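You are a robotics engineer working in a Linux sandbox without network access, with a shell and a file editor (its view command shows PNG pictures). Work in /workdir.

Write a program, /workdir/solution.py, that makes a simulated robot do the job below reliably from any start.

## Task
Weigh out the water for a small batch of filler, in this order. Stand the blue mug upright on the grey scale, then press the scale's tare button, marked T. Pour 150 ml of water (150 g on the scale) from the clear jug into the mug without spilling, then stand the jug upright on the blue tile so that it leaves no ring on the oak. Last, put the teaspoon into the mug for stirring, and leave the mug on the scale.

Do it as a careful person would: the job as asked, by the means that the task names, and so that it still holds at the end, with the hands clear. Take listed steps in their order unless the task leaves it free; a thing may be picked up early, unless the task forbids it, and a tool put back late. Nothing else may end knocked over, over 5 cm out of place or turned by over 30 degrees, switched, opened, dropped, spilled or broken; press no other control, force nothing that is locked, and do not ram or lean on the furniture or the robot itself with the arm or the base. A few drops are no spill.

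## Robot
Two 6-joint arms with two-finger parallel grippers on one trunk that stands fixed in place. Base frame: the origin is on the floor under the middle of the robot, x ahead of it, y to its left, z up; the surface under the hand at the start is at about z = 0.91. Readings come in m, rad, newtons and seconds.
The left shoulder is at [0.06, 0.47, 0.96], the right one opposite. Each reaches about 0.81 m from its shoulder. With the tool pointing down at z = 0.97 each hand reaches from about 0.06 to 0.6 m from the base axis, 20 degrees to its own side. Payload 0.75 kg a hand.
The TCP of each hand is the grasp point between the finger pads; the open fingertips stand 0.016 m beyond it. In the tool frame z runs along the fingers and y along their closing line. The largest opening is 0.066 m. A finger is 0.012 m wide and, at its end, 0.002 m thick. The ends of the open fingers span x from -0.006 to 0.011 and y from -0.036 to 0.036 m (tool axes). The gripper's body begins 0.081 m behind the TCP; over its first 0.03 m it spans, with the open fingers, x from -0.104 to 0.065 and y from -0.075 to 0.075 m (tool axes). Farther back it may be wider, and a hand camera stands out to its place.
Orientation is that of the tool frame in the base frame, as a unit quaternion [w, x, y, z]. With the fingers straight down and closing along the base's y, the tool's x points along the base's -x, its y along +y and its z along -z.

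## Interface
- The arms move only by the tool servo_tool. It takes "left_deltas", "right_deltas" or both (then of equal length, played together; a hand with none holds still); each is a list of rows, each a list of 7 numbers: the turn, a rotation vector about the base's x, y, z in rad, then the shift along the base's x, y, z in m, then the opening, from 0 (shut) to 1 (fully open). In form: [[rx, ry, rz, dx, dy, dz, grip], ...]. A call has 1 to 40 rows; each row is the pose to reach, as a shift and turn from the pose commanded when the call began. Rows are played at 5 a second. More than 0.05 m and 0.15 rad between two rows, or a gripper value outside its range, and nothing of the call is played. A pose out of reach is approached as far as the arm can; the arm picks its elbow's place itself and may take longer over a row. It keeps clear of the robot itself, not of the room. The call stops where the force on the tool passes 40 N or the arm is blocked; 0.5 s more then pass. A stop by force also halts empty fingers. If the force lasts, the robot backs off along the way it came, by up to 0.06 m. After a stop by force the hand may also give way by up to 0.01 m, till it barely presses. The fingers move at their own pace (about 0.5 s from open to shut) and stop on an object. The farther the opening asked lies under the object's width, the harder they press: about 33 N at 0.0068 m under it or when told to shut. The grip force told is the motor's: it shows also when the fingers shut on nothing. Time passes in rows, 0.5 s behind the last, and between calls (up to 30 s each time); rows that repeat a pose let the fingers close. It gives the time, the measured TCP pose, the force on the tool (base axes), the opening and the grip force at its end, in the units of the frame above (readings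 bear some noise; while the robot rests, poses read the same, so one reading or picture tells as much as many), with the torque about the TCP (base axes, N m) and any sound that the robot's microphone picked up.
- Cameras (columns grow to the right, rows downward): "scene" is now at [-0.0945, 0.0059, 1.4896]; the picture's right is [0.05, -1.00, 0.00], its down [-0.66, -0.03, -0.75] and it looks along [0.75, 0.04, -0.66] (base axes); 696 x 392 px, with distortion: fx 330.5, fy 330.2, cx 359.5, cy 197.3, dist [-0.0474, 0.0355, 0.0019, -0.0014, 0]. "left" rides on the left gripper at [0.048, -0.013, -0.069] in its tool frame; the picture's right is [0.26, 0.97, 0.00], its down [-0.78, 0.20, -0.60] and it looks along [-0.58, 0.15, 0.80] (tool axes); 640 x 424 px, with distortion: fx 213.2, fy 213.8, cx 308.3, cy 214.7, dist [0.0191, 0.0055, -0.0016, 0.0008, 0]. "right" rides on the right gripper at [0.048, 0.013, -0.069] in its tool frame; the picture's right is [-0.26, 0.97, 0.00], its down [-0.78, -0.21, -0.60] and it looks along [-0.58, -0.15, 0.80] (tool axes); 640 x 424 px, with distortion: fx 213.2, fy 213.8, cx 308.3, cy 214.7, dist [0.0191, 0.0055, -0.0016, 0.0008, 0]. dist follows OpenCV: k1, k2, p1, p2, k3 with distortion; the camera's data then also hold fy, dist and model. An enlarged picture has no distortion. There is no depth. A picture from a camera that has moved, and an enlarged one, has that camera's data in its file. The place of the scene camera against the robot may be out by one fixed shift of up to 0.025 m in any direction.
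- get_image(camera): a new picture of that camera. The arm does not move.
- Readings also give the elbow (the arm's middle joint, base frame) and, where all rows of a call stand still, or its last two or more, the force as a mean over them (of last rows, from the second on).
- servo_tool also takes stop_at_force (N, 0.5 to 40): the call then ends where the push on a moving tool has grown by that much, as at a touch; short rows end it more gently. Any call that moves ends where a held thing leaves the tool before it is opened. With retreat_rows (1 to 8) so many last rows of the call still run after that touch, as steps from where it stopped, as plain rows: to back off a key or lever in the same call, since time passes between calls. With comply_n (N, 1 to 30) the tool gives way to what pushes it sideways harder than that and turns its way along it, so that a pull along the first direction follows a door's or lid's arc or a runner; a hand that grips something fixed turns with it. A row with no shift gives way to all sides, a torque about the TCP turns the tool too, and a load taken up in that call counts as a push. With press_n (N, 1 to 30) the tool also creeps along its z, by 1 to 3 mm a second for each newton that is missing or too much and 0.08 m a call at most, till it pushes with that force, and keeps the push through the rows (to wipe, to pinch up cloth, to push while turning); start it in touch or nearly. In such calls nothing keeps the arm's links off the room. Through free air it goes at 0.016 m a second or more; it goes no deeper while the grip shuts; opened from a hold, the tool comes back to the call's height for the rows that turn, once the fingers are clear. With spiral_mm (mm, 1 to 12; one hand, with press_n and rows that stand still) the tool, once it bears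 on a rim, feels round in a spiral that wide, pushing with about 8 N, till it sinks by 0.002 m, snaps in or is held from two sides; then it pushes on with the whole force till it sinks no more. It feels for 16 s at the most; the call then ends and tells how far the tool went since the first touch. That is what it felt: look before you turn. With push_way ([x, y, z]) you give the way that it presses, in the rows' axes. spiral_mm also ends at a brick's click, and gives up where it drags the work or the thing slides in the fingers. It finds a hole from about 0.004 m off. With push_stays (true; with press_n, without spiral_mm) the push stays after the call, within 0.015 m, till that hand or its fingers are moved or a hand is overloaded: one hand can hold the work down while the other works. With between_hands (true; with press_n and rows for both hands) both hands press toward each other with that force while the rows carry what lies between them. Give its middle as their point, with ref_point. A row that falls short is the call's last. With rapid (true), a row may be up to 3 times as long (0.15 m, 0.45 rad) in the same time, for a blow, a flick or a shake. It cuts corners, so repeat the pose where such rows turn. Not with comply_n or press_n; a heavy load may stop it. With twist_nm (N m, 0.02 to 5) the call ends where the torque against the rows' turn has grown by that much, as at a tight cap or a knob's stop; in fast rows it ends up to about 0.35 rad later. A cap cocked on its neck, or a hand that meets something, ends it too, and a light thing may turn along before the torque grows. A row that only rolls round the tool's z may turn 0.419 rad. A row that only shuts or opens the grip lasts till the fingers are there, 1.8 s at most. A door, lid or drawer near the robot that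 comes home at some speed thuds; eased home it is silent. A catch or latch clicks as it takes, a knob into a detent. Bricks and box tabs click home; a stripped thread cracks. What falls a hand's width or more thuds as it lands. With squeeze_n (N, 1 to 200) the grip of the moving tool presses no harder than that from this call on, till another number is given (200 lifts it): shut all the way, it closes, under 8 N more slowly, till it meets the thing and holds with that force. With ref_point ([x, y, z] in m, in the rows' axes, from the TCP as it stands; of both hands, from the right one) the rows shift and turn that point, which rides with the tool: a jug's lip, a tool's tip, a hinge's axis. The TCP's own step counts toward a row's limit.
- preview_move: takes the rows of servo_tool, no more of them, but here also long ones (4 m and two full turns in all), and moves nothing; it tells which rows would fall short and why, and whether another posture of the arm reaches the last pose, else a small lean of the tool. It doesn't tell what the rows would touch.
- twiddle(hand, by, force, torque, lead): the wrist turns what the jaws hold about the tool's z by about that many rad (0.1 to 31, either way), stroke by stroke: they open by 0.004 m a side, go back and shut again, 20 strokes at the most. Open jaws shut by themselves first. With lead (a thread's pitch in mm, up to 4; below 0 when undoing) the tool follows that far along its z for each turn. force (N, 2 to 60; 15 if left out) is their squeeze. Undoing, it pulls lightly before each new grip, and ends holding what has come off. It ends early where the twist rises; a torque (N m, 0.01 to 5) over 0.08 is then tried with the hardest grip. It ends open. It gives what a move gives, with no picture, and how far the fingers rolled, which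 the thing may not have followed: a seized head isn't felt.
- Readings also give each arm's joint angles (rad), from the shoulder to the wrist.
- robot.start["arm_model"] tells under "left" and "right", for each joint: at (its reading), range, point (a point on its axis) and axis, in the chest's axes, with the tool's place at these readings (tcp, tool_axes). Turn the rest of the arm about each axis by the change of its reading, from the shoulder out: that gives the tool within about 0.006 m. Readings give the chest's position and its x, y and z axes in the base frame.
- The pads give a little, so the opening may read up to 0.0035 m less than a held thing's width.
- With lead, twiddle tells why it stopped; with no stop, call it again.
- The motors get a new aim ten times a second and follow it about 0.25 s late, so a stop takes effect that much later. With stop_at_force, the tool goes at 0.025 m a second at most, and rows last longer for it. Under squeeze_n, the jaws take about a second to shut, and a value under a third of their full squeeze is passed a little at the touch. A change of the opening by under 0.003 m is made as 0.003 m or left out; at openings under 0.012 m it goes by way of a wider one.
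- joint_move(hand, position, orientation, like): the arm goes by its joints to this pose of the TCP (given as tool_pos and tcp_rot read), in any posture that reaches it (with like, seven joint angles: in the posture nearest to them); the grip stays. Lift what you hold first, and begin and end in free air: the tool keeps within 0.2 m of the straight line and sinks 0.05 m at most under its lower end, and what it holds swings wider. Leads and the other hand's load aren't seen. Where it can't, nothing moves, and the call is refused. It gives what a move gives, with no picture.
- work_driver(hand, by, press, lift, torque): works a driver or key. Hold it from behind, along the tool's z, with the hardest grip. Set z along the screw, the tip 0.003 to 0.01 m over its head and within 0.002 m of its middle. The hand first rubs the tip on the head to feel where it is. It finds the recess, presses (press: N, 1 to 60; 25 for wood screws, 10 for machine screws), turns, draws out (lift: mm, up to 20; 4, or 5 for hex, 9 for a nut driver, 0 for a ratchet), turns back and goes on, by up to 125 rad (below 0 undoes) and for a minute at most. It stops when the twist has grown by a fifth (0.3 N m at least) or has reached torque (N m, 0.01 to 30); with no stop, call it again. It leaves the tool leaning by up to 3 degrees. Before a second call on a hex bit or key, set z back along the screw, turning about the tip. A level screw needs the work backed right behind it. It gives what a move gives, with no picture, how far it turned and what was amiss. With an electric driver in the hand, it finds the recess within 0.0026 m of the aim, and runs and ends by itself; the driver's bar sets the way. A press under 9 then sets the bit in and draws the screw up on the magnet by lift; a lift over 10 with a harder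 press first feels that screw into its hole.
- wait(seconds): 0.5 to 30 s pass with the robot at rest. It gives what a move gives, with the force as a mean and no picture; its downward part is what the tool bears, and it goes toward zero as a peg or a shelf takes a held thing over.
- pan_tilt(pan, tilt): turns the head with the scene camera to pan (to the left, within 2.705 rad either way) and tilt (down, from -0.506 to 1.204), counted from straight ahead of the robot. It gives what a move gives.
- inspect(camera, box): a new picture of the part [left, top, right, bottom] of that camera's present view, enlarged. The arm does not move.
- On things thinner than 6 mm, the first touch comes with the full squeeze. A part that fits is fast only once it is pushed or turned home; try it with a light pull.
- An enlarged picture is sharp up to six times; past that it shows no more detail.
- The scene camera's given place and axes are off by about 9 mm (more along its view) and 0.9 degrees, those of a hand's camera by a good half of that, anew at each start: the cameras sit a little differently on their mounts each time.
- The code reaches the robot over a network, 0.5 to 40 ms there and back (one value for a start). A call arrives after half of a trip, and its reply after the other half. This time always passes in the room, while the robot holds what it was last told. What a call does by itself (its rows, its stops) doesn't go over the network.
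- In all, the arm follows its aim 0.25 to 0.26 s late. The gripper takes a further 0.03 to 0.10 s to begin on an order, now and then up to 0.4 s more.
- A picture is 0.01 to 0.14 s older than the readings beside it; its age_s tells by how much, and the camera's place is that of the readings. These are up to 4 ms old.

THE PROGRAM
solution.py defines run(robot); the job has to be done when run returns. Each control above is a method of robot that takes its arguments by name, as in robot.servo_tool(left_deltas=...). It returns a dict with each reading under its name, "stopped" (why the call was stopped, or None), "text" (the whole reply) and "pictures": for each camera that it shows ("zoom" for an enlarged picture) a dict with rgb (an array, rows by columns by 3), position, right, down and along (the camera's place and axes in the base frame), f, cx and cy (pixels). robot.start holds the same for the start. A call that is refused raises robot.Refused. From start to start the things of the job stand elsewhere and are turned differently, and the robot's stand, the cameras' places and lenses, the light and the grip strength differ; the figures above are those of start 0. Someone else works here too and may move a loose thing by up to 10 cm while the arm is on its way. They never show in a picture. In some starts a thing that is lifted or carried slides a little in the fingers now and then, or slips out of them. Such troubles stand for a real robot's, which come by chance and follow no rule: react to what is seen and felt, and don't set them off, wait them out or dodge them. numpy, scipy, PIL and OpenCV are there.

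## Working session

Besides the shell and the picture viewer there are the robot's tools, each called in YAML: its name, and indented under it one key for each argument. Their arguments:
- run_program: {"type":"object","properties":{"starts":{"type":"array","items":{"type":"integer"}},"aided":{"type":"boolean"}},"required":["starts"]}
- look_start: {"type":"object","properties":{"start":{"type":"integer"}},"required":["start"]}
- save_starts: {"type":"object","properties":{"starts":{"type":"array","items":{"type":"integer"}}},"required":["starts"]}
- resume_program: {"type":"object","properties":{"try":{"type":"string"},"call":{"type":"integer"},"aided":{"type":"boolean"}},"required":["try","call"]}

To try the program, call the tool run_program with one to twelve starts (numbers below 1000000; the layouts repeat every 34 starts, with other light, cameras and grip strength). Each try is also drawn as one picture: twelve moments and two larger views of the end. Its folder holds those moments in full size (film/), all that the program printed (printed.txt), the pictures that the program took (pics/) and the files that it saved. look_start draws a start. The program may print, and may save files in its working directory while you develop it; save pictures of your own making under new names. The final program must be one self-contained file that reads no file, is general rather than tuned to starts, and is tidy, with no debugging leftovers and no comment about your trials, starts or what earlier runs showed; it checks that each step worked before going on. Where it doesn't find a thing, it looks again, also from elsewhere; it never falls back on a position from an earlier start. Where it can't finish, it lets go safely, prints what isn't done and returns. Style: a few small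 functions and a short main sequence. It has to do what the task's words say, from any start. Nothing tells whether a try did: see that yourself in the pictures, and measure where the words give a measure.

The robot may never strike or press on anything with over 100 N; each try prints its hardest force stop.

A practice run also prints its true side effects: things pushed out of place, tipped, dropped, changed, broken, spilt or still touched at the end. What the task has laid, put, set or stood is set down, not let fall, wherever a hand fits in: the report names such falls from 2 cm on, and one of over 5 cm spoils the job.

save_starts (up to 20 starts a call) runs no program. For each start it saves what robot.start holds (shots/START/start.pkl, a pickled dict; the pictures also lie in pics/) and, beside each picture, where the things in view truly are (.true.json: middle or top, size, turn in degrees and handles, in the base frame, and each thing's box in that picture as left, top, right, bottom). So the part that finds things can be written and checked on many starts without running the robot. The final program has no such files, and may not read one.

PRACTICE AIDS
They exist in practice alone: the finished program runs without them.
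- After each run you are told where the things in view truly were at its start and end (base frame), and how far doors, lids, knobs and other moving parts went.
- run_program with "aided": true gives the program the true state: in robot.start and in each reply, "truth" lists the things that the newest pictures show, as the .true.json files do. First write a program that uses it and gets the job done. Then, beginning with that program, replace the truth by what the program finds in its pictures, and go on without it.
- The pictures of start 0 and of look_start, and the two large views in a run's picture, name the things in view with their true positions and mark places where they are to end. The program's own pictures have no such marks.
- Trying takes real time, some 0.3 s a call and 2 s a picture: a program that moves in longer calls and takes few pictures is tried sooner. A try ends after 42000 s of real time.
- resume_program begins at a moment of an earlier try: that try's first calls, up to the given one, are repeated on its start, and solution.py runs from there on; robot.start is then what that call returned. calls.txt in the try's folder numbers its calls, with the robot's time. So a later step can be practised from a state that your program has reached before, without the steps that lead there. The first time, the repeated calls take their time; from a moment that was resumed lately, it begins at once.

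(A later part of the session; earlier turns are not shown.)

run_program:
  starts: [150,170,154,149,171,172,173,174,175,176,177,178]
  aided: true

```text
start 150: the program ran to its end; ended at 483 s after 509 calls; force stops 0; side effects: none; picture: runs/057_start150/film.png
truly, at the start (base frame, m): mug middle [0.375, -0.242, 0.957], turned -115.0 degrees; batch scale middle [0.526, -0.039, 0.919], turned 8.0 degrees; batch scale tare button middle [0.592, -0.117, 0.929], slid to -0.0 (shut 0.0, open 0.002); gauging jug middle [0.313, 0.162, 0.97], turned 150.0 degrees; navy wall tile middle [0.611, 0.272, 0.914], turned 88.0 degrees; teaspoon middle [0.383, -0.076, 0.917], turned -96.0 degrees
truly, at the end (base frame, m): mug middle [0.512, -0.031, 0.975], turned -159.0 degrees; batch scale middle [0.526, -0.039, 0.919], turned 8.0 degrees; batch scale tare button middle [0.592, -0.117, 0.929], slid to -0.0 (shut 0.0, open 0.002); gauging jug middle [0.601, 0.291, 0.978], turned 111.0 degrees; navy wall tile middle [0.611, 0.272, 0.914], turned 88.0 degrees; teaspoon middle [0.602, -0.049, 0.967], turned -3.0 degrees
truly, parts that move: batch scale tare button slides from 0 (shut) to 2 (open) mm: -0 at the start, -0 to 2 on the way, -0 at the end
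Trying to stand the jug on the tile: the jug is no longer where it was.
Trying to stand the jug on the tile: the handle of the jug points elsewhere.
Trying to put the teaspoon into the mug: the spoon is not in the mug.
Trying to put the teaspoon into the mug: there is no way to take the spoon.
Trying to put the teaspoon into the mug: there is no way to take the spoon.
Trying to put the teaspoon into the mug: there is no way to take the spoon.
Trying to put the teaspoon into the mug: there is no way to take the spoon.
Trying to put the teaspoon into the mug: there is no way to take the spoon.
Trying to put the teaspoon into the mug: there is no way to take the spoon.
Trying to put the teaspoon into the mug: there is no way to take the spoon.
Not done: put the teaspoon into the mug

start 170: the program ran to its end; ended at 436 s after 388 calls; force stops 0; side effects: none; picture: runs/057_start170/film.png
truly, at the start (base frame, m): mug middle [0.447, -0.3, 0.957], turned 163.0 degrees; batch scale middle [0.541, -0.045, 0.919], turned 100.0 degrees; gauging jug middle [0.391, 0.188, 0.97], turned -172.0 degrees; navy wall tile middle [0.629, 0.229, 0.914], turned 17.0 degrees; teaspoon middle [0.321, -0.019, 0.917], turned 156.0 degrees
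truly, at the end (base frame, m): mug middle [0.506, -0.046, 0.975], turned 172.0 degrees; batch scale middle [0.541, -0.045, 0.919], turned 100.0 degrees; batch scale tare button middle [0.616, 0.024, 0.929], slid to -0.0 (shut 0.0, open 0.002); gauging jug middle [0.6, 0.228, 0.978], turned -179.0 degrees; navy wall tile middle [0.629, 0.229, 0.914], turned 17.0 degrees; teaspoon middle [0.535, -0.024, 1.002], turned -115.0 degrees
truly, parts that move: batch scale tare button slides from 0 (shut) to 2 (open) mm: -0 at the start, -0 to 2 on the way, -0 at the end
Trying to put the teaspoon into the mug: the spoon has slipped out of the right hand.
Done, with 147 g of water in the mug.

start 154: the program ran to its end; ended at 292 s after 301 calls; force stops 0; side effects: none; picture: runs/057_start154/film.png
truly, at the start (base frame, m): mug middle [0.593, -0.295, 0.957], turned 135.0 degrees; batch scale middle [0.64, 0.052, 0.919], turned -20.0 degrees; gauging jug middle [0.441, 0.298, 0.97], turned 83.0 degrees; navy wall tile middle [0.752, 0.325, 0.914], turned 23.0 degrees; teaspoon middle [0.416, 0.1, 0.917], turned 56.0 degrees
truly, at the end (base frame, m): mug middle [0.592, 0.024, 0.975], turned -143.0 degrees; batch scale middle [0.64, 0.052, 0.919], turned -20.0 degrees; batch scale tare button middle [0.662, -0.048, 0.929], slid to -0.0 (shut 0.0, open 0.002); gauging jug middle [0.747, 0.344, 0.978], turned 95.0 degrees; navy wall tile middle [0.752, 0.325, 0.914], turned 23.0 degrees; teaspoon middle [0.624, 0.019, 1.0], turned 126.0 degrees
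truly, parts that move: batch scale tare button slides from 0 (shut) to 2 (open) mm: -0 at the start, -0 to 2 on the way, -0 at the end
Done, with 148 g of water in the mug.

start 149: the program ran to its end; ended at 374 s after 368 calls; force stops 0; side effects: none; picture: runs/057_start149/film.png
truly, at the start (base frame, m): mug middle [0.615, -0.343, 0.957], turned 26.0 degrees; batch scale middle [0.544, -0.098, 0.919], turned 6.0 degrees; batch scale tare button middle [0.607, -0.178, 0.929], slid to -0.0 (shut 0.0, open 0.002); gauging jug middle [0.513, 0.166, 0.97], turned -31.0 degrees; navy wall tile middle [0.681, 0.158, 0.914], turned -180.0 degrees; teaspoon middle [0.389, -0.174, 0.917], turned 112.0 degrees
truly, at the end (base frame, m): mug middle [0.534, -0.06, 0.975], turned 9.0 degrees; batch scale middle [0.544, -0.098, 0.919], turned 6.0 degrees; batch scale tare button middle [0.607, -0.178, 0.929], slid to -0.0 (shut 0.0, open 0.002); gauging jug middle [0.665, 0.177, 0.978], turned 120.0 degrees; navy wall tile middle [0.681, 0.158, 0.914], turned -180.0 degrees; teaspoon middle [0.539, -0.053, 1.001], turned -157.0 degrees
truly, parts that move: batch scale tare button slides from 0 (shut) to 2 (open) mm: -0 at the start, -0 to 2 on the way, -0 at the end
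Trying to stand the mug on the scale: the mug is no longer where it was.
Done, with 148 g of water in the mug.

start 171: the program ran to its end; ended at 674 s after 622 calls; force stops 21, the hardest at 40 N; side effects: none; picture: runs/057_start171/film.png
truly, at the start (base frame, m): mug middle [0.743, -0.348, 0.957], turned -58.0 degrees; batch scale middle [0.65, -0.108, 0.919], turned -82.0 degrees; gauging jug middle [0.474, 0.128, 0.97], turned 154.0 degrees; navy wall tile middle [0.739, 0.156, 0.914], turned -83.0 degrees; teaspoon middle [0.442, -0.229, 0.917], turned -125.0 degrees
truly, at the end (base frame, m): mug middle [0.594, -0.072, 0.975], turned -171.0 degrees; batch scale middle [0.65, -0.108, 0.919], turned -82.0 degrees; batch scale tare button middle [0.573, -0.175, 0.929], slid to -0.0 (shut 0.0, open 0.002); gauging jug middle [0.719, 0.178, 0.978], turned 116.0 degrees; navy wall tile middle [0.739, 0.156, 0.914], turned -83.0 degrees; teaspoon middle [0.625, -0.049, 1.0], turned -120.0 degrees
truly, parts that move: batch scale tare button slides from 0 (shut) to 2 (open) mm: -0 at the start, -0 to 2 on the way, -0 at the end
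Trying to pour the water: the jug has slid in the left hand.
Trying to pour the water: the left arm was stopped in row 3 (left hand): the force on the tool passed its limit at 40 N (the readings are from after the stop); the commanded pose is now the measured one.
Trying to pour the water: the left arm was stopped in row 3 (left hand): the force on the tool passed its limit at 40 N (the readings are from after the stop); the commanded pose is now the measured one.
Trying to pour the water: the left arm was stopped in row 3 (left hand): the force on the tool passed its limit at 40 N (the readings are from after the stop); the commanded pose is now the measured one.
Trying to pour the water: the jug has slid in the left hand.
Done, with 150 g of water in the mug.

start 172: the program ran to its end; ended at 456 s after 462 calls; force stops 0; side effects: none; picture: runs/057_start172/film.png
truly, at the start (base frame, m): mug middle [0.417, -0.119, 0.957], turned 1.0 degrees; batch scale middle [0.541, 0.096, 0.919], turned -172.0 degrees; batch scale tare button middle [0.474, 0.173, 0.929], slid to -0.0 (shut 0.0, open 0.002); gauging jug middle [0.413, 0.383, 0.97], turned 120.0 degrees; navy wall tile middle [0.629, 0.314, 0.914], turned -140.0 degrees; teaspoon middle [0.284, 0.074, 0.917], turned -68.0 degrees
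truly, at the end (base frame, m): mug middle [0.538, 0.074, 0.975], turned -129.0 degrees; batch scale middle [0.541, 0.096, 0.919], turned -172.0 degrees; batch scale tare button middle [0.474, 0.173, 0.929], slid to -0.0 (shut 0.0, open 0.002); gauging jug middle [0.638, 0.331, 0.978], turned 61.0 degrees; navy wall tile middle [0.629, 0.314, 0.914], turned -140.0 degrees; teaspoon middle [0.56, 0.068, 0.999], turned 122.0 degrees
truly, parts that move: batch scale tare button slides from 0 (shut) to 2 (open) mm: -0 at the start, -0 to 2 on the way, -0 at the end
Trying to pour the water: the jug has slid in the left hand.
Trying to put the teaspoon into the mug: the spoon has slipped out of the left hand.
Done, with 152 g of water in the mug.

start 173: the program ran to its end; ended at 402 s after 382 calls; force stops 0; side effects: none; picture: runs/057_start173/film.png
truly, at the start (base frame, m): mug middle [0.486, -0.212, 0.957], turned -142.0 degrees; batch scale middle [0.58, 0.006, 0.919], turned -90.0 degrees; batch scale tare button middle [0.494, -0.049, 0.929], slid to -0.0 (shut 0.0, open 0.002); gauging jug middle [0.425, 0.194, 0.97], turned -123.0 degrees; navy wall tile middle [0.682, 0.252, 0.914], turned -96.0 degrees; teaspoon middle [0.344, -0.086, 0.917], turned -54.0 degrees
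truly, at the end (base frame, m): mug middle [0.569, -0.047, 0.975], turned -127.0 degrees; batch scale middle [0.58, 0.006, 0.919], turned -90.0 degrees; batch scale tare button middle [0.494, -0.049, 0.929], slid to -0.0 (shut 0.0, open 0.002); gauging jug middle [0.664, 0.265, 0.978], turned 137.0 degrees; navy wall tile middle [0.682, 0.252, 0.914], turned -96.0 degrees; teaspoon middle [0.604, -0.023, 1.001], turned -153.0 degrees
truly, parts that move: batch scale tare button slides from 0 (shut) to 2 (open) mm: -0 at the start, -0 to 2 on the way, -0 at the end
Trying to pour the water: the jug has slid in the left hand.
Done, with 148 g of water in the mug.

start 174: the program ran to its end; ended at 431 s after 418 calls; force stops 0; side effects: none; picture: runs/057_start174/film.png
truly, at the start (base frame, m): mug middle [0.605, -0.237, 0.957], turned 90.0 degrees; batch scale middle [0.647, -0.011, 0.919], turned -6.0 degrees; gauging jug middle [0.513, 0.315, 0.97], turned 152.0 degrees; navy wall tile middle [0.719, 0.349, 0.914], turned -38.0 degrees; teaspoon middle [0.448, 0.069, 0.917], turned -69.0 degrees
truly, at the end (base frame, m): mug middle [0.598, 0.011, 0.975], turned -160.0 degrees; batch scale middle [0.647, -0.011, 0.919], turned -6.0 degrees; batch scale tare button middle [0.692, -0.103, 0.929], slid to -0.0 (shut 0.0, open 0.002); gauging jug middle [0.699, 0.37, 0.978], turned 129.0 degrees; navy wall tile middle [0.719, 0.349, 0.914], turned -38.0 degrees; teaspoon middle [0.635, 0.001, 1.001], turned 124.0 degrees
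truly, parts that move: batch scale tare button slides from 0 (shut) to 2 (open) mm: -0 at the start, -0 to 2 on the way, -0 at the end
Trying to stand the mug on the scale: the mug is no longer where it was.
Trying to put the teaspoon into the mug: the left hand has missed the spoon.
Done, with 149 g of water in the mug.

start 175: the program ran to its end; ended at 338 s after 339 calls; force stops 0; side effects: none; picture: runs/057_start175/film.png
truly, at the start (base frame, m): mug middle [0.39, -0.19, 0.957], turned -171.0 degrees; batch scale middle [0.58, 0.011, 0.919], turned -90.0 degrees; batch scale tare button middle [0.494, -0.044, 0.929], slid to -0.0 (shut 0.0, open 0.002); gauging jug middle [0.534, 0.182, 0.97], turned -129.0 degrees; navy wall tile middle [0.66, 0.335, 0.914], turned -172.0 degrees; teaspoon middle [0.364, -0.053, 0.917], turned 51.0 degrees
truly, at the end (base frame, m): mug middle [0.584, 0.001, 0.975], turned -133.0 degrees; batch scale middle [0.58, 0.011, 0.919], turned -90.0 degrees; batch scale tare button middle [0.494, -0.044, 0.929], slid to -0.0 (shut 0.0, open 0.002); gauging jug middle [0.645, 0.354, 0.978], turned 123.0 degrees; navy wall tile middle [0.66, 0.335, 0.914], turned -172.0 degrees; teaspoon middle [0.59, -0.006, 0.997], turned 55.0 degrees
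truly, parts that move: batch scale tare button slides from 0 (shut) to 2 (open) mm: -0 at the start, -0 to 2 on the way, -0 at the end
Done, with 148 g of water in the mug.

start 176: the program ran to its end; ended at 367 s after 355 calls; force stops 0; side effects: none; picture: runs/057_start176/film.png
truly, at the start (base frame, m): mug middle [0.309, -0.169, 0.957], turned 173.0 degrees; batch scale middle [0.455, 0.1, 0.919], turned -90.0 degrees; batch scale tare button middle [0.369, 0.045, 0.929], slid to -0.0 (shut 0.0, open 0.002); gauging jug middle [0.3, 0.328, 0.97], turned -46.0 degrees; navy wall tile middle [0.543, 0.265, 0.914], turned -170.0 degrees; teaspoon middle [0.3, 0.103, 0.917], turned 76.0 degrees
truly, at the end (base frame, m): mug middle [0.468, 0.087, 0.975], turned -106.0 degrees; batch scale middle [0.455, 0.1, 0.919], turned -90.0 degrees; batch scale tare button middle [0.369, 0.045, 0.929], slid to -0.0 (shut 0.0, open 0.002); gauging jug middle [0.527, 0.25, 0.978], turned -122.0 degrees; navy wall tile middle [0.543, 0.265, 0.914], turned -170.0 degrees; teaspoon middle [0.493, 0.102, 0.998], turned 171.0 degrees
truly, parts that move: batch scale tare button slides from 0 (shut) to 2 (open) mm: -0 at the start, -0 to 2 on the way, -0 at the end
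Trying to stand the mug on the scale: the mug is no longer where it was.
Done, with 149 g of water in the mug.

start 177: the program ran to its end; ended at 380 s after 377 calls; force stops 0; side effects: none; picture: runs/057_start177/film.png
truly, at the start (base frame, m): mug middle [0.484, -0.277, 0.957], turned -44.0 degrees; batch scale middle [0.537, -0.001, 0.919], turned -89.0 degrees; batch scale tare button middle [0.452, -0.058, 0.929], slid to -0.0 (shut 0.0, open 0.002); gauging jug middle [0.372, 0.188, 0.97], turned 155.0 degrees; navy wall tile middle [0.603, 0.272, 0.914], turned 38.0 degrees; teaspoon middle [0.335, 0.042, 0.917], turned 97.0 degrees
truly, at the end (base frame, m): mug middle [0.547, -0.014, 0.975], turned -104.0 degrees; batch scale middle [0.537, -0.001, 0.919], turned -89.0 degrees; batch scale tare button middle [0.452, -0.058, 0.929], slid to -0.0 (shut 0.0, open 0.002); gauging jug middle [0.578, 0.261, 0.978], turned -152.0 degrees; navy wall tile middle [0.603, 0.272, 0.914], turned 38.0 degrees; teaspoon middle [0.576, 0.013, 1.001], turned -158.0 degrees
truly, parts that move: batch scale tare button slides from 0 (shut) to 2 (open) mm: -0 at the start, -0 to 2 on the way, -0 at the end
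Trying to stand the mug on the scale: there is no way to reach the scale.
Done, with 150 g of water in the mug.

start 178: the program ran to its end; ended at 364 s after 350 calls; force stops 0; side effects: none; picture: runs/057_start178/film.png
truly, at the start (base frame, m): mug middle [0.496, -0.168, 0.957], turned 86.0 degrees; batch scale middle [0.63, 0.006, 0.919], turned -90.0 degrees; gauging jug middle [0.462, 0.188, 0.97], turned 52.0 degrees; navy wall tile middle [0.673, 0.277, 0.914], turned -18.0 degrees; teaspoon middle [0.39, -0.03, 0.917], turned 78.0 degrees
truly, at the end (base frame, m): mug middle [0.589, 0.012, 0.975], turned -145.0 degrees; batch scale middle [0.63, 0.006, 0.919], turned -90.0 degrees; batch scale tare button middle [0.544, -0.049, 0.929], slid to -0.0 (shut 0.0, open 0.002); gauging jug middle [0.677, 0.296, 0.978], turned 56.0 degrees; navy wall tile middle [0.673, 0.277, 0.914], turned -18.0 degrees; teaspoon middle [0.583, 0.011, 0.999], turned 28.0 degrees
truly, parts that move: batch scale tare button slides from 0 (shut) to 2 (open) mm: -0 at the start, -0 to 2 on the way, -0 at the end
Done, with 151 g of water in the mug.
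```

```bash
cd /workdir; ls runs/057_start150 runs/057_start150/film; wc runs/057_start150/log.txt; tail -n 120 runs/057_start150/log.txt | cut -c1-260
```

```text
runs/057_start150:
calls.txt
ck_add_spoon.pkl
ck_pour.pkl
ck_stand_jug.pkl
ck_stand_mug.pkl
ck_survey.pkl
ck_tare.pkl
film
film.png
joints.pkl
log.txt
pics
printed.txt
solution.py
spin_102.pkl
spin_145.pkl
spin_315.pkl
spin_331.pkl
spin_36.pkl

runs/057_start150/film:
00_0s.png
01_32s.png
02_56s.png
03_80s.png
04_110s.png
05_148s.png
06_183s.png
07_217s.png
08_260s.png
09_343s.png
10_393s.png
11_483s.png
 1038  8938 47843 runs/057_start150/log.txt
   -- update jug True (617 254 918 y110 t0)
475 inspect scene
   -- match spoon None
   -- update spoon True (670 -20 910 y-138 t0)
476 inspect scene
   -- match mug 0.65
   -- locate mug (528 -42 928 y-160 t0) 0.63
   -- update mug True (528 -42 928 y-160 t0)
477 inspect scene
   -- match spoon None
   -- update spoon True (670 -20 910 y-138 t0)
   >> bring_round spoon
   >> bring_round spoon
   >> recover
478 servo_tool t470.8 l n3 p[ 296.3  536.3 1183.7] F[-2.4 -1.2 -8.8] w66.0
479 servo_tool t471.9 r n3 p[ 314.3 -513.6 1197.8] F[ -7.1   0.8 -13.4] w66.0
480 inspect scene
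   -- match scale 0.68
   -- locate scale (524 -56 910 y7 t0) 0.74
   -- update scale True (524 -56 910 y7 t0)
481 inspect scene
   -- match tile 0.87
   -- locate tile (616 255 910 y86 t0) 0.87
   -- update tile True (616 255 910 y86 t0)
482 inspect scene
   -- match cup 0.85
   -- locate cup (726 -137 910 y171 t0) 0.85
   -- update cup True (726 -137 910 y171 t0)
483 inspect scene
   -- match mug 0.65
   -- locate mug (528 -42 928 y-160 t0) 0.62
   -- update mug True (528 -42 928 y-160 t0)
484 inspect scene
   -- match jug 0.69
   -- locate jug (617 254 918 y110 t0) 0.69
   -- update jug True (617 254 918 y110 t0)
485 inspect scene
   -- match spoon None
   -- update spoon True (670 -20 910 y-138 t0)
486 inspect scene
   -- match mug 0.65
   -- locate mug (528 -42 928 y-160 t0) 0.63
   -- update mug True (528 -42 928 y-160 t0)
487 inspect scene
   -- match spoon None
   -- update spoon True (670 -20 910 y-138 t0)
   >> bring_round spoon
   >> bring_round spoon
   >> recover
488 servo_tool t474.5 l n3 p[ 295.7  536.8 1184.3] F[-1.6 -0.6 -4.7] w66.0
489 servo_tool t475.8 r n3 p[ 315.4 -513.9 1196.1] F[-2.2  0.9 -4.5] w66.0
490 inspect scene
   -- match scale 0.67
   -- locate scale (524 -56 910 y7 t0) 0.74
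   -- update scale True (524 -56 910 y7 t0)
491 inspect scene
   -- match tile 0.87
   -- locate tile (616 255 910 y86 t0) 0.87
   -- update tile True (616 255 910 y86 t0)
492 inspect scene
   -- match cup 0.85
   -- locate cup (726 -137 910 y171 t0) 0.85
   -- update cup True (726 -137 910 y171 t0)
493 inspect scene
   -- match mug 0.65
   -- locate mug (528 -42 928 y-160 t0) 0.63
   -- update mug True (528 -42 928 y-160 t0)
494 inspect scene
   -- match jug 0.7
   -- locate jug (617 254 918 y110 t0) 0.67
   -- update jug True (617 254 918 y110 t0)
495 inspect scene
   -- match spoon None
   -- update spoon True (670 -20 910 y-138 t0)
496 inspect scene
   -- match mug 0.67
   -- locate mug (528 -42 928 y-160 t0) 0.65
   -- update mug True (528 -42 928 y-160 t0)
497 inspect scene
   -- match spoon None
   -- update spoon True (670 -20 910 y-138 t0)
   >> bring_round spoon
   >> bring_round spoon
   >> recover
498 servo_tool t478.4 l n3 p[ 295.8  537.1 1184.6] F[ -6.   -0.7 -10.8] w66.0
499 servo_tool t479.5 r n3 p[ 315.  -514.  1196.1] F[ -6.2  -1.7 -11.4] w66.0
500 inspect scene
   -- match scale 0.67
   -- locate scale (524 -56 910 y7 t0) 0.74
   -- update scale True (524 -56 910 y7 t0)
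501 inspect scene
   -- match tile 0.89
   -- locate tile (616 255 910 y86 t0) 0.87
   -- update tile True (616 255 910 y86 t0)
502 inspect scene
   -- match cup 0.85
   -- locate cup (726 -137 910 y171 t0) 0.85
   -- update cup True (726 -137 910 y171 t0)
503 inspect scene
   -- match mug 0.64
   -- locate mug (528 -42 928 y-160 t0) 0.62
   -- update mug True (528 -42 928 y-160 t0)
504 inspect scene
   -- match jug 0.7
   -- locate jug (617 254 918 y110 t0) 0.68
   -- update jug True (617 254 918 y110 t0)
505 inspect scene
   -- match spoon None
   -- update spoon True (670 -20 910 y-138 t0)
506 inspect scene
   -- match mug 0.65
   -- locate mug (528 -42 928 y-160 t0) 0.64
   -- update mug True (528 -42 928 y-160 t0)
507 inspect scene
   -- match spoon None
   -- update spoon True (670 -20 910 y-138 t0)
   >> bring_round spoon
   >> bring_round spoon
508 servo_tool t482.1 l n3 p[ 296.   536.6 1184.8] F[-5.4  0.5 -9.1] w66.0
509 servo_tool t483.2 r n3 p[ 314.8 -513.6 1196.6] F[-4.5 -1.1 -7.4] w66.0
```

View /workdir/runs/057_start150/film.png

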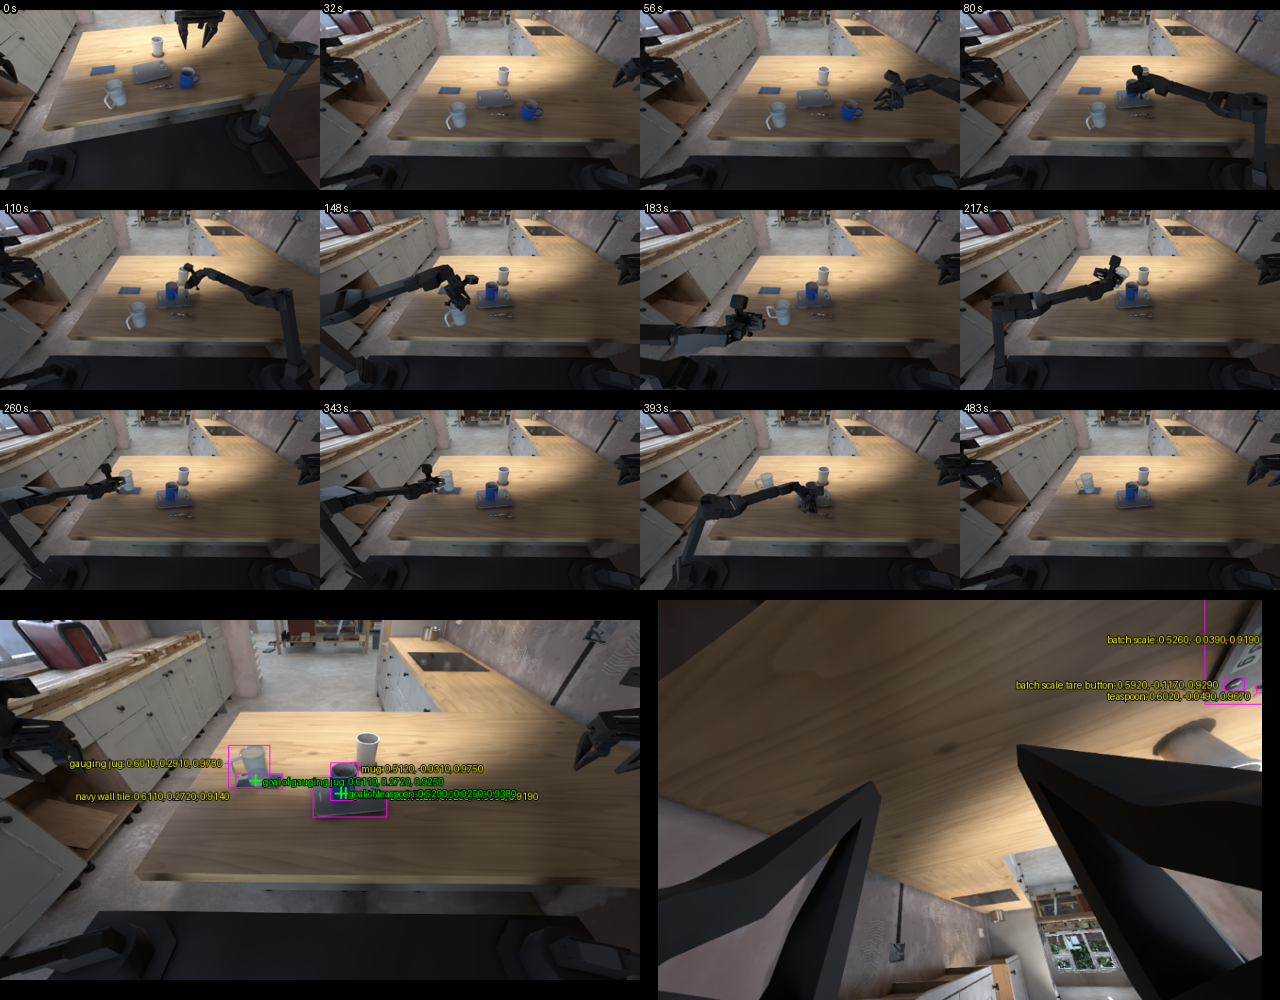

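```bash
cd /workdir; grep -n ">> " runs/057_start150/log.txt | head -80 | cut -c1-160; 
```

```text
64:   >> take mug
100:   >> set_down scale
130:   >> release
177:   >> weigh
190:   >> bring_round jug
191:   >> take jug
227:   >> set_down
254:   >> release
262:   >> take jug
345:   >> stream
443:   >> set_down tile
491:   >> release
503:   >> take jug
511:   >> recover
512:   >> release
553:   >> take jug
562:   >> recover
563:   >> release
604:   >> take jug
638:   >> set_down tile
677:   >> release
695:   >> take spoon
741:   >> release
749:   >> weigh
752:   >> recover
779:   >> weigh
825:   >> bring_round spoon
826:   >> bring_round spoon
827:   >> recover
860:   >> bring_round spoon
861:   >> bring_round spoon
862:   >> recover
895:   >> bring_round spoon
896:   >> bring_round spoon
897:   >> recover
930:   >> bring_round spoon
931:   >> bring_round spoon
932:   >> recover
965:   >> bring_round spoon
966:   >> bring_round spoon
967:   >> recover
1000:   >> bring_round spoon
1001:   >> bring_round spoon
1002:   >> recover
1035:   >> bring_round spoon
1036:   >> bring_round spoon
```

```bash
cd /workdir; cat parts/p7.py
```

```text
# ------------------------------------------------------------------------------------- handling

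def look_round(arm):
    """Bring a free hand to two views of the table and yield at each."""
    side = np.sign(SHOULDER[arm.side][1])
    ahead = outward(arm, arm.table.things.get('scale', flat(0.55, 0, 0)))
    arm.opening = WIDEST
    for swing in (0.0, 0.5 * side):
        spot = put(flat(*SHOULDER[arm.side][:2], ahead - swing / 2), [0.42, 0, 0.225])
        arm.travel(tool(spot, ahead + swing, 1.15), 0.02)
        yield arm.look()


def seek(table, name):
    """Look for a thing near its last place, else anywhere, else with the hands' cameras; True if it was found."""
    if name in table.things and table.update(name) or table.search(name, table):
        return True
    for arm in table.arms:
        if not arm.load:
            found = any(table.search(name, arm) for _ in look_round(arm))
            arm.park()
            if found:
                return True
    return False


def find(table, name):
    if not seek(table, name):
        raise Trouble(f'the {name} was not found')


def confirm(arm, name):
    """With the hand close to a thing, make sure that it is still where the map has it."""
    pose = arm.table.things[name]
    views = [arm.table.zoom(hull_of(name, pose, 0.045), name), arm.look()]
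    clear = views[:1] if arm.load in RADIUS else views
    shares = [(view, share) for view in clear for share in [match(view, name, pose)] if share is not None]
    faint = shares and np.mean([share for _, share in shares + shares[:1]]) < 0.3
    if faint or any(share < 0.55 and strayed(view, name, pose, share) for view, share in shares[:1]):
        raise Trouble(f'the {name} is no longer where it was')
    return views


def take(arm, name, grasp):
    """Close in on a thing, grip it and lift it."""
    things, pose = arm.table.things, arm.table.things[name] @ grasp.pose
    arm.opening, arm.climb = grasp.opening, grasp.climb
    arm.travel(hover(arm, pose))
    views = confirm(arm, name)
    if name in HANDLE:
        turned = spin(views, name, things[name], 0.09)
        if abs(gap(things[name], turned)[5]) > 0.16:
            things[name] = turned
            raise Trouble(f'the handle of the {name} points elsewhere')
    arm.follow([backed(pose, 0.035, arm.climb)], 0.01)
    confirm(arm, name)
    if name == 'spoon':
        arm.descend(pose)
        arm.relax()
        arm.grip(grasp.opening)
    else:
        arm.follow([pose], 0.01)
    confirm(arm, name)
    arm.grip(0)
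    if not 0.001 < arm.width() < 0.018:
        arm.grip(grasp.opening)
        if name == 'spoon':
            del things[name]
        raise Trouble(f'the {arm.side} hand has missed the {name}')
    arm.home = things.pop(name)
    arm.load, arm.hold = name, inv(grasp.pose) if name == 'spoon' else inv(arm.pose()) @ arm.home
    arm.hoist()
    if name in RADIUS and (arm.pose() @ arm.hold)[2, 2] < np.cos(0.4):
        raise Slid(f'the {name} hangs askew in the {arm.side} hand')


def release(arm, opening):
    arm.load = None
    arm.relax()
    arm.grip(opening)
    arm.follow([backed(arm.pose(), 0.075, arm.climb)], 0.01, 0.03)
    arm.climb = 1


def set_down(arm, place, support=None, within=None):
    """Stand the load at a place and let go; given a distance within, set it again where it is farther off."""
    table, name = arm.table, arm.load
    arm.travel(shift(z=0.02) @ place @ inv(arm.hold))
    if support:
        confirm(arm, support)
    if arm.track() > 0.012:
        arm.travel(shift(z=0.02) @ place @ inv(arm.hold))
    for again in (True, True, False):
        arm.descend(place @ inv(arm.hold))
        if not (again and within) or abs((arm.pose() @ arm.hold)[2, 3] - place[2, 3]) > 0.008:
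            break
        view = table.zoom(hull_of(name, place, 0.04))
        seen, share = refine(view, name, place, [0.006, 0.006, 0, 0.04, 0.04, 0.05], [7, 4, 3, 2, 2])
        if share < 0.4 or size((seen - place)[:2, 3]) < within:
            break
        arm.hold = inv(arm.pose()) @ seen
        arm.relax()
        arm.follow([shift(z=0.016) @ arm.pose()], 0.008, 0.006)
    table.things[name] = place
    release(arm, 0.034)


def bring_round(table, name, grasp):
    """Set a thing down again so that it is handier for this grasp; a vessel is lifted by its rim."""
    for arm in sorted(table.arms, key=lambda arm: size(table.things[name][:3, 3] - SHOULDER[arm.side])):
        places = handy_places(arm, name, grasp)
        change = gap(table.things[name], places[0][0])
        if size(change[:3]) < 0.02 and size(change[3:]) < 0.3:
            return

        def turnings(arm, hold):
            return islice((entry for entry in placings(name, places, 'table', arm, hold) if entry[0] > 0.002), 6)

        plan = top(grips([arm], name, ['rim', 'far rim'] if name in RADIUS else ['stem'], [turnings]))[2]
        if plan:
            take(arm, name, plan[1])
            set_down(arm, best(turnings(arm, arm.hold), f'turn the {name}'))
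            arm.park()
            return find(table, name)


def fetch(table, name, kinds, uses):
    """Get a thing into a hand, held in one of these ways so that it can be put to these uses. Gives the arm.

    Each hold of it that has proved useless raises the margin below which it is brought round first.
    """
    for arm in table.arms:
        if arm.load == name:
            return arm
    find(table, name)
    options, ways = list(grips(table.arms, name, kinds, uses)), grasps(name, kinds[0])
    wanted = 0.01 + 0.02 * table.useless_holds.count(name)
    for enough, (grasp, _) in ((wanted, ways[0]), (0.002, ways[len(ways) // 2])):
        if max(margin for margin, _, _ in options) < enough and not (name == 'jug' and table.wet):
            bring_round(table, name, grasp)
            options = list(grips(table.arms, name, kinds, uses))
    arm, grasp = best(options, f'take the {name}')
    take(arm, name, grasp)
    return arm


def read_scale(table, eyes, clearness=0.78):
    """The grams on the display, read by the first eye that can; that eye is put first."""
    scale, cameras = table.things['scale'], []
    for eye in list(eyes):
        view = eye.zoom(display_corners(scale, 0.016), finest=2500)
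        share, grams = read_display(view, scale)
        if share > clearness and grams > table.grams - 8:
            eyes.sort(key=lambda other: other is not eye)
            return grams
        cameras.append(view.camera[:3, 3])
    table.blind_spots += cameras
    raise Trouble("the scale can't be read")


def watch(arm, busy):
    """Bring a free hand to where its camera sees the display well, clear of these balls. Gives the reading."""
    arm.opening = WIDEST
    for clearness in (0.88, 0.86, 0.83, 0.78):
        arm.travel(best(lookouts(arm, busy), 'see the display'), 0.02)
        arm.look()
        with suppress(Trouble):
            return read_scale(arm.table, [arm], clearness)
    raise Trouble("the scale can't be read")


def weigh(table):
    """Read the scale while both hands are free and parked, by a hand's camera if the head can't."""
    with suppress(Trouble):
        return read_scale(table, [table])
    arm = max(table.arms, key=lambda arm: sum(top(lookouts(arm, arm.other().balls()))[:2]))
    grams = watch(arm, arm.other().balls())
    arm.park()
    return grams


def stream(arm, pose_at, tilt, eyes):
    """Tilt the jug on steadily and tip it back just in time. Gives the steepest tilt.

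    The flow is kept brisk to the end, since a slow one runs down the outside of the jug.
    """
    table, before, pause = arm.table, arm.table.grams, np.inf
    pace = np.clip((TARGET - before) / 15, 0.5, 1)
    try:
        while pause > 0.92:
            tilt += pace * TILT_STEP
            if tilt > 1.6:
                raise Trouble('the jug has run dry')
            arm.play([arm.joints_for(pose_at(tilt))])
            if pause == np.inf:
                arm.settle(0.005)
            table.grams = read_scale(table, eyes)
            if table.grams > before + 1:
                pause = ((TARGET - table.grams) / pace - AFTERFLOW) / EBB
        time.sleep(max(pause, 0))
    finally:
        if arm.load:
            arm.play([arm.joints_for(pose_at(tilt - back)) for back in (0.11, 0.2)])
    return tilt


# ---------------------------------------------------------------------------------------- steps

def survey(table):
    """find the things"""
    for arm in table.arms:
        arm.park()
    table.face()
    for name in ('scale', 'mug', 'jug', 'tile'):
        find(table, name)
        if name in ('scale', 'tile') and table.views:
            table.level()
    table.search('cup', table)
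    table.search('spoon', table)
    for arm in table.arms:
        list(look_round(arm))
        arm.park()


def stand_mug(table):
    """stand the mug on the scale"""
    find(table, 'scale')
    if not stands_on(table, 'mug'):
        settings = partial(placings, 'mug', scale_places(table), 'scale')
        arm = fetch(table, 'mug', ['handle', 'rim'], [settings])
        set_down(arm, best(settings(arm, arm.hold), 'reach the scale'), 'scale')
        arm.park()
    if not stands_on(table, 'mug'):
        raise Trouble('the mug is not on the scale')


def stands_on(table, name, inset=0.029):
    """True if a vessel's middle lies over its base, at least this far from the edge."""
    find(table, name)
    return lies_on(BASE[name], table.things[BASE[name]], table.things[name][:3, 3], inset)


def tare(table):
    """tare the scale"""
    stand_mug(table)
    for push in (2.5, 5, 9):
        arm, pose = best(presses(table.arms, table.things), 'press the tare button')
        arm.opening = 0
        arm.travel(backed(pose, 0.05))
        confirm(arm, 'scale')
        arm.follow([shift(z=0.014) @ pose])
        confirm(arm, 'scale')
        arm.descend(pose, push)
        arm.follow([shift(z=0.02) @ pose, backed(pose, 0.07)], within=0.03)
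        arm.park()
        if weigh(table) == 0:
            return
    raise Trouble('the scale does not show zero')


def pour(table):
    """pour the water"""
    find(table, 'mug')
    arm = fetch(table, 'jug', ['loop'], [pours, tile_places])
    find(table, 'mug')
    way, lip, busy = best(watched_pours(arm), 'pour')
    eyes, steepest = [table, arm], 0.6

    def pose_at(tilt):
        return pouring(arm, way, lip, tilt) @ inv(arm.hold)

    if busy is not None:
        watch(arm.other(), busy)
        eyes.insert(0, arm.other())
    arm.travel(pose_at(0))
    confirm(arm, 'mug')
    arm.check_hold()
    try:
        arm.follow([pose_at(tilt) for tilt in (0.2, 0.4, 0.55)], 0.012)
        table.grams = read_scale(table, eyes)
        while table.grams < TARGET - 5:
            arm.check_hold()
            if not arm.reaches(pose_at(1.3)):
                raise NoWay(f'the {arm.side} wrist has no room to tilt the jug')
            table.wet = True
            arm.follow([pose_at(max(steepest - 0.12, 0.6))], 0.012, 0.003)
            steepest = stream(arm, pose_at, max(steepest - 0.1, 0.6), eyes)
            table.reply = table.robot.wait(seconds=1.5)
            table.grams = read_scale(table, eyes)
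    finally:
        if arm.load:
            tilt = np.arccos(min((arm.pose() @ arm.hold)[2, 2], 1))
            arm.follow([pose_at(tilt * k) for k in (0.8, 0.6, 0.4, 0.2, 0)], within=0.01)
    if busy is not None:
        arm.other().park()


def stand_jug(table):
    """stand the jug on the tile"""
    find(table, 'tile')
    for inset in (0.0325, 0.0325, 0.0305):
        if 'jug' in table.things and stands_on(table, 'jug', inset):
            return
        arm = fetch(table, 'jug', ['loop'], [tile_places])
        set_down(arm, best(tile_places(arm, arm.hold), 'reach the tile'), 'tile', 0.0025)
        arm.park()
    if not stands_on(table, 'jug', 0.0265):
        raise Trouble('the jug is not on the tile')


def add_spoon(table):
    """put the teaspoon into the mug"""
    find(table, 'mug')
    if 'spoon' not in table.things and holds_spoon(table):
        return
    arm = fetch(table, 'spoon', ['stem'], [dips])
    pose = best(dips(arm, arm.hold), 'reach into the mug')
    arm.travel(shift(z=0.11) @ pose)
    confirm(arm, 'mug')
    try:
        for height in (0.11, 0.085, 0.06, 0.03):
            arm.follow([shift(z=height) @ pose], 0.008, 0.004)
    except Trouble:
        arm.follow([shift(z=0.11) @ pose], 0.01, 0.02)
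        raise
    with suppress(Stopped):
        for height in (0.014, 0):
            arm.follow([shift(z=height) @ pose], 0.008, 0.004)
    release(arm, 0.024)
    arm.park()
    if not (stands_on(table, 'mug') and holds_spoon(table)):
        raise Trouble('the spoon is not in the mug')


def holds_spoon(table):
    """True if the scale bears the spoon, and not on its bare plate."""
    return weigh(table) > table.grams + 15 and not table.search('spoon', table, anywhere=False)


def put_back(arm):
    """Stand the load where it came from; a wet jug goes on the tile.

    A vessel that has swung so far that the hand would have to point upward is left to rock onto its foot.
    """
    table, name = arm.table, arm.load
    arm.track()
    arm.hoist()
    if name == 'jug' and table.wet:
        set_down(arm, best(tile_places(arm, arm.hold), 'reach the tile'), 'tile', 0.0025)
    else:
        lean = max(np.arcsin((arm.home @ inv(arm.hold))[2, 2]) - 0.05, 0)
        set_down(arm, arm.home @ shift(-0.036) @ rot('y', -lean) @ shift(0.036))
        table.things[name] = arm.home


def recover(table, trouble):
    """Put back what is held, but for a wet jug that sits well, clear the hands away and map the table anew."""
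    for arm in table.arms:
        if arm.load and isinstance(trouble, NoWay):
            table.useless_holds.append(arm.load)
        if arm.load and (isinstance(trouble, (Slid, NoWay)) or not (arm.load == 'jug' and table.wet)):
            put_back(arm)
        elif not arm.load and arm.pose()[2, 3] < TABLE + 0.2:
            release(arm, max(arm.opening, 0.03))
        if not arm.load:
            arm.park()
    for name in list(table.things):
        if not table.update(name):
            table.search(name, table)


def let_go(arm):
    """Put down what is still held, in its place if there is a way and else right below, and clear the hand away."""
    for _ in range(2):
        with suppress(Exception):
            if arm.load:
                put_back(arm)
    with suppress(Exception):
        if arm.load:
            arm.descend(shift(z=-arm.headroom()) @ arm.pose())
    with suppress(Exception):
        if arm.load or arm.pose()[2, 3] < TABLE + 0.2:
            release(arm, 0.034)
        arm.park()


def attempt(step, table):
    """Try a step a few times; True once it is done."""
    last = None
    for _ in range(8):
        try:
            if last:
                recover(table, last)
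            step(table)
            return True
        except Exception as trouble:
            print(f'Trying to {step.__doc__}: {trouble}.')
            last = trouble
    return False


def run(robot):
    table = Table(robot)
    for side in ('left', 'right'):
        Arm(robot, side, table)
    steps = [survey, stand_mug, tare, pour, stand_jug, add_spoon]
    while steps and attempt(steps[0], table):
        del steps[0]
    if steps:
        for arm in table.arms:
            let_go(arm)
        print('Not done:', '; '.join(step.__doc__ for step in steps))
    else:
        print(f'Done, with {table.grams} g of water in the mug.')
```

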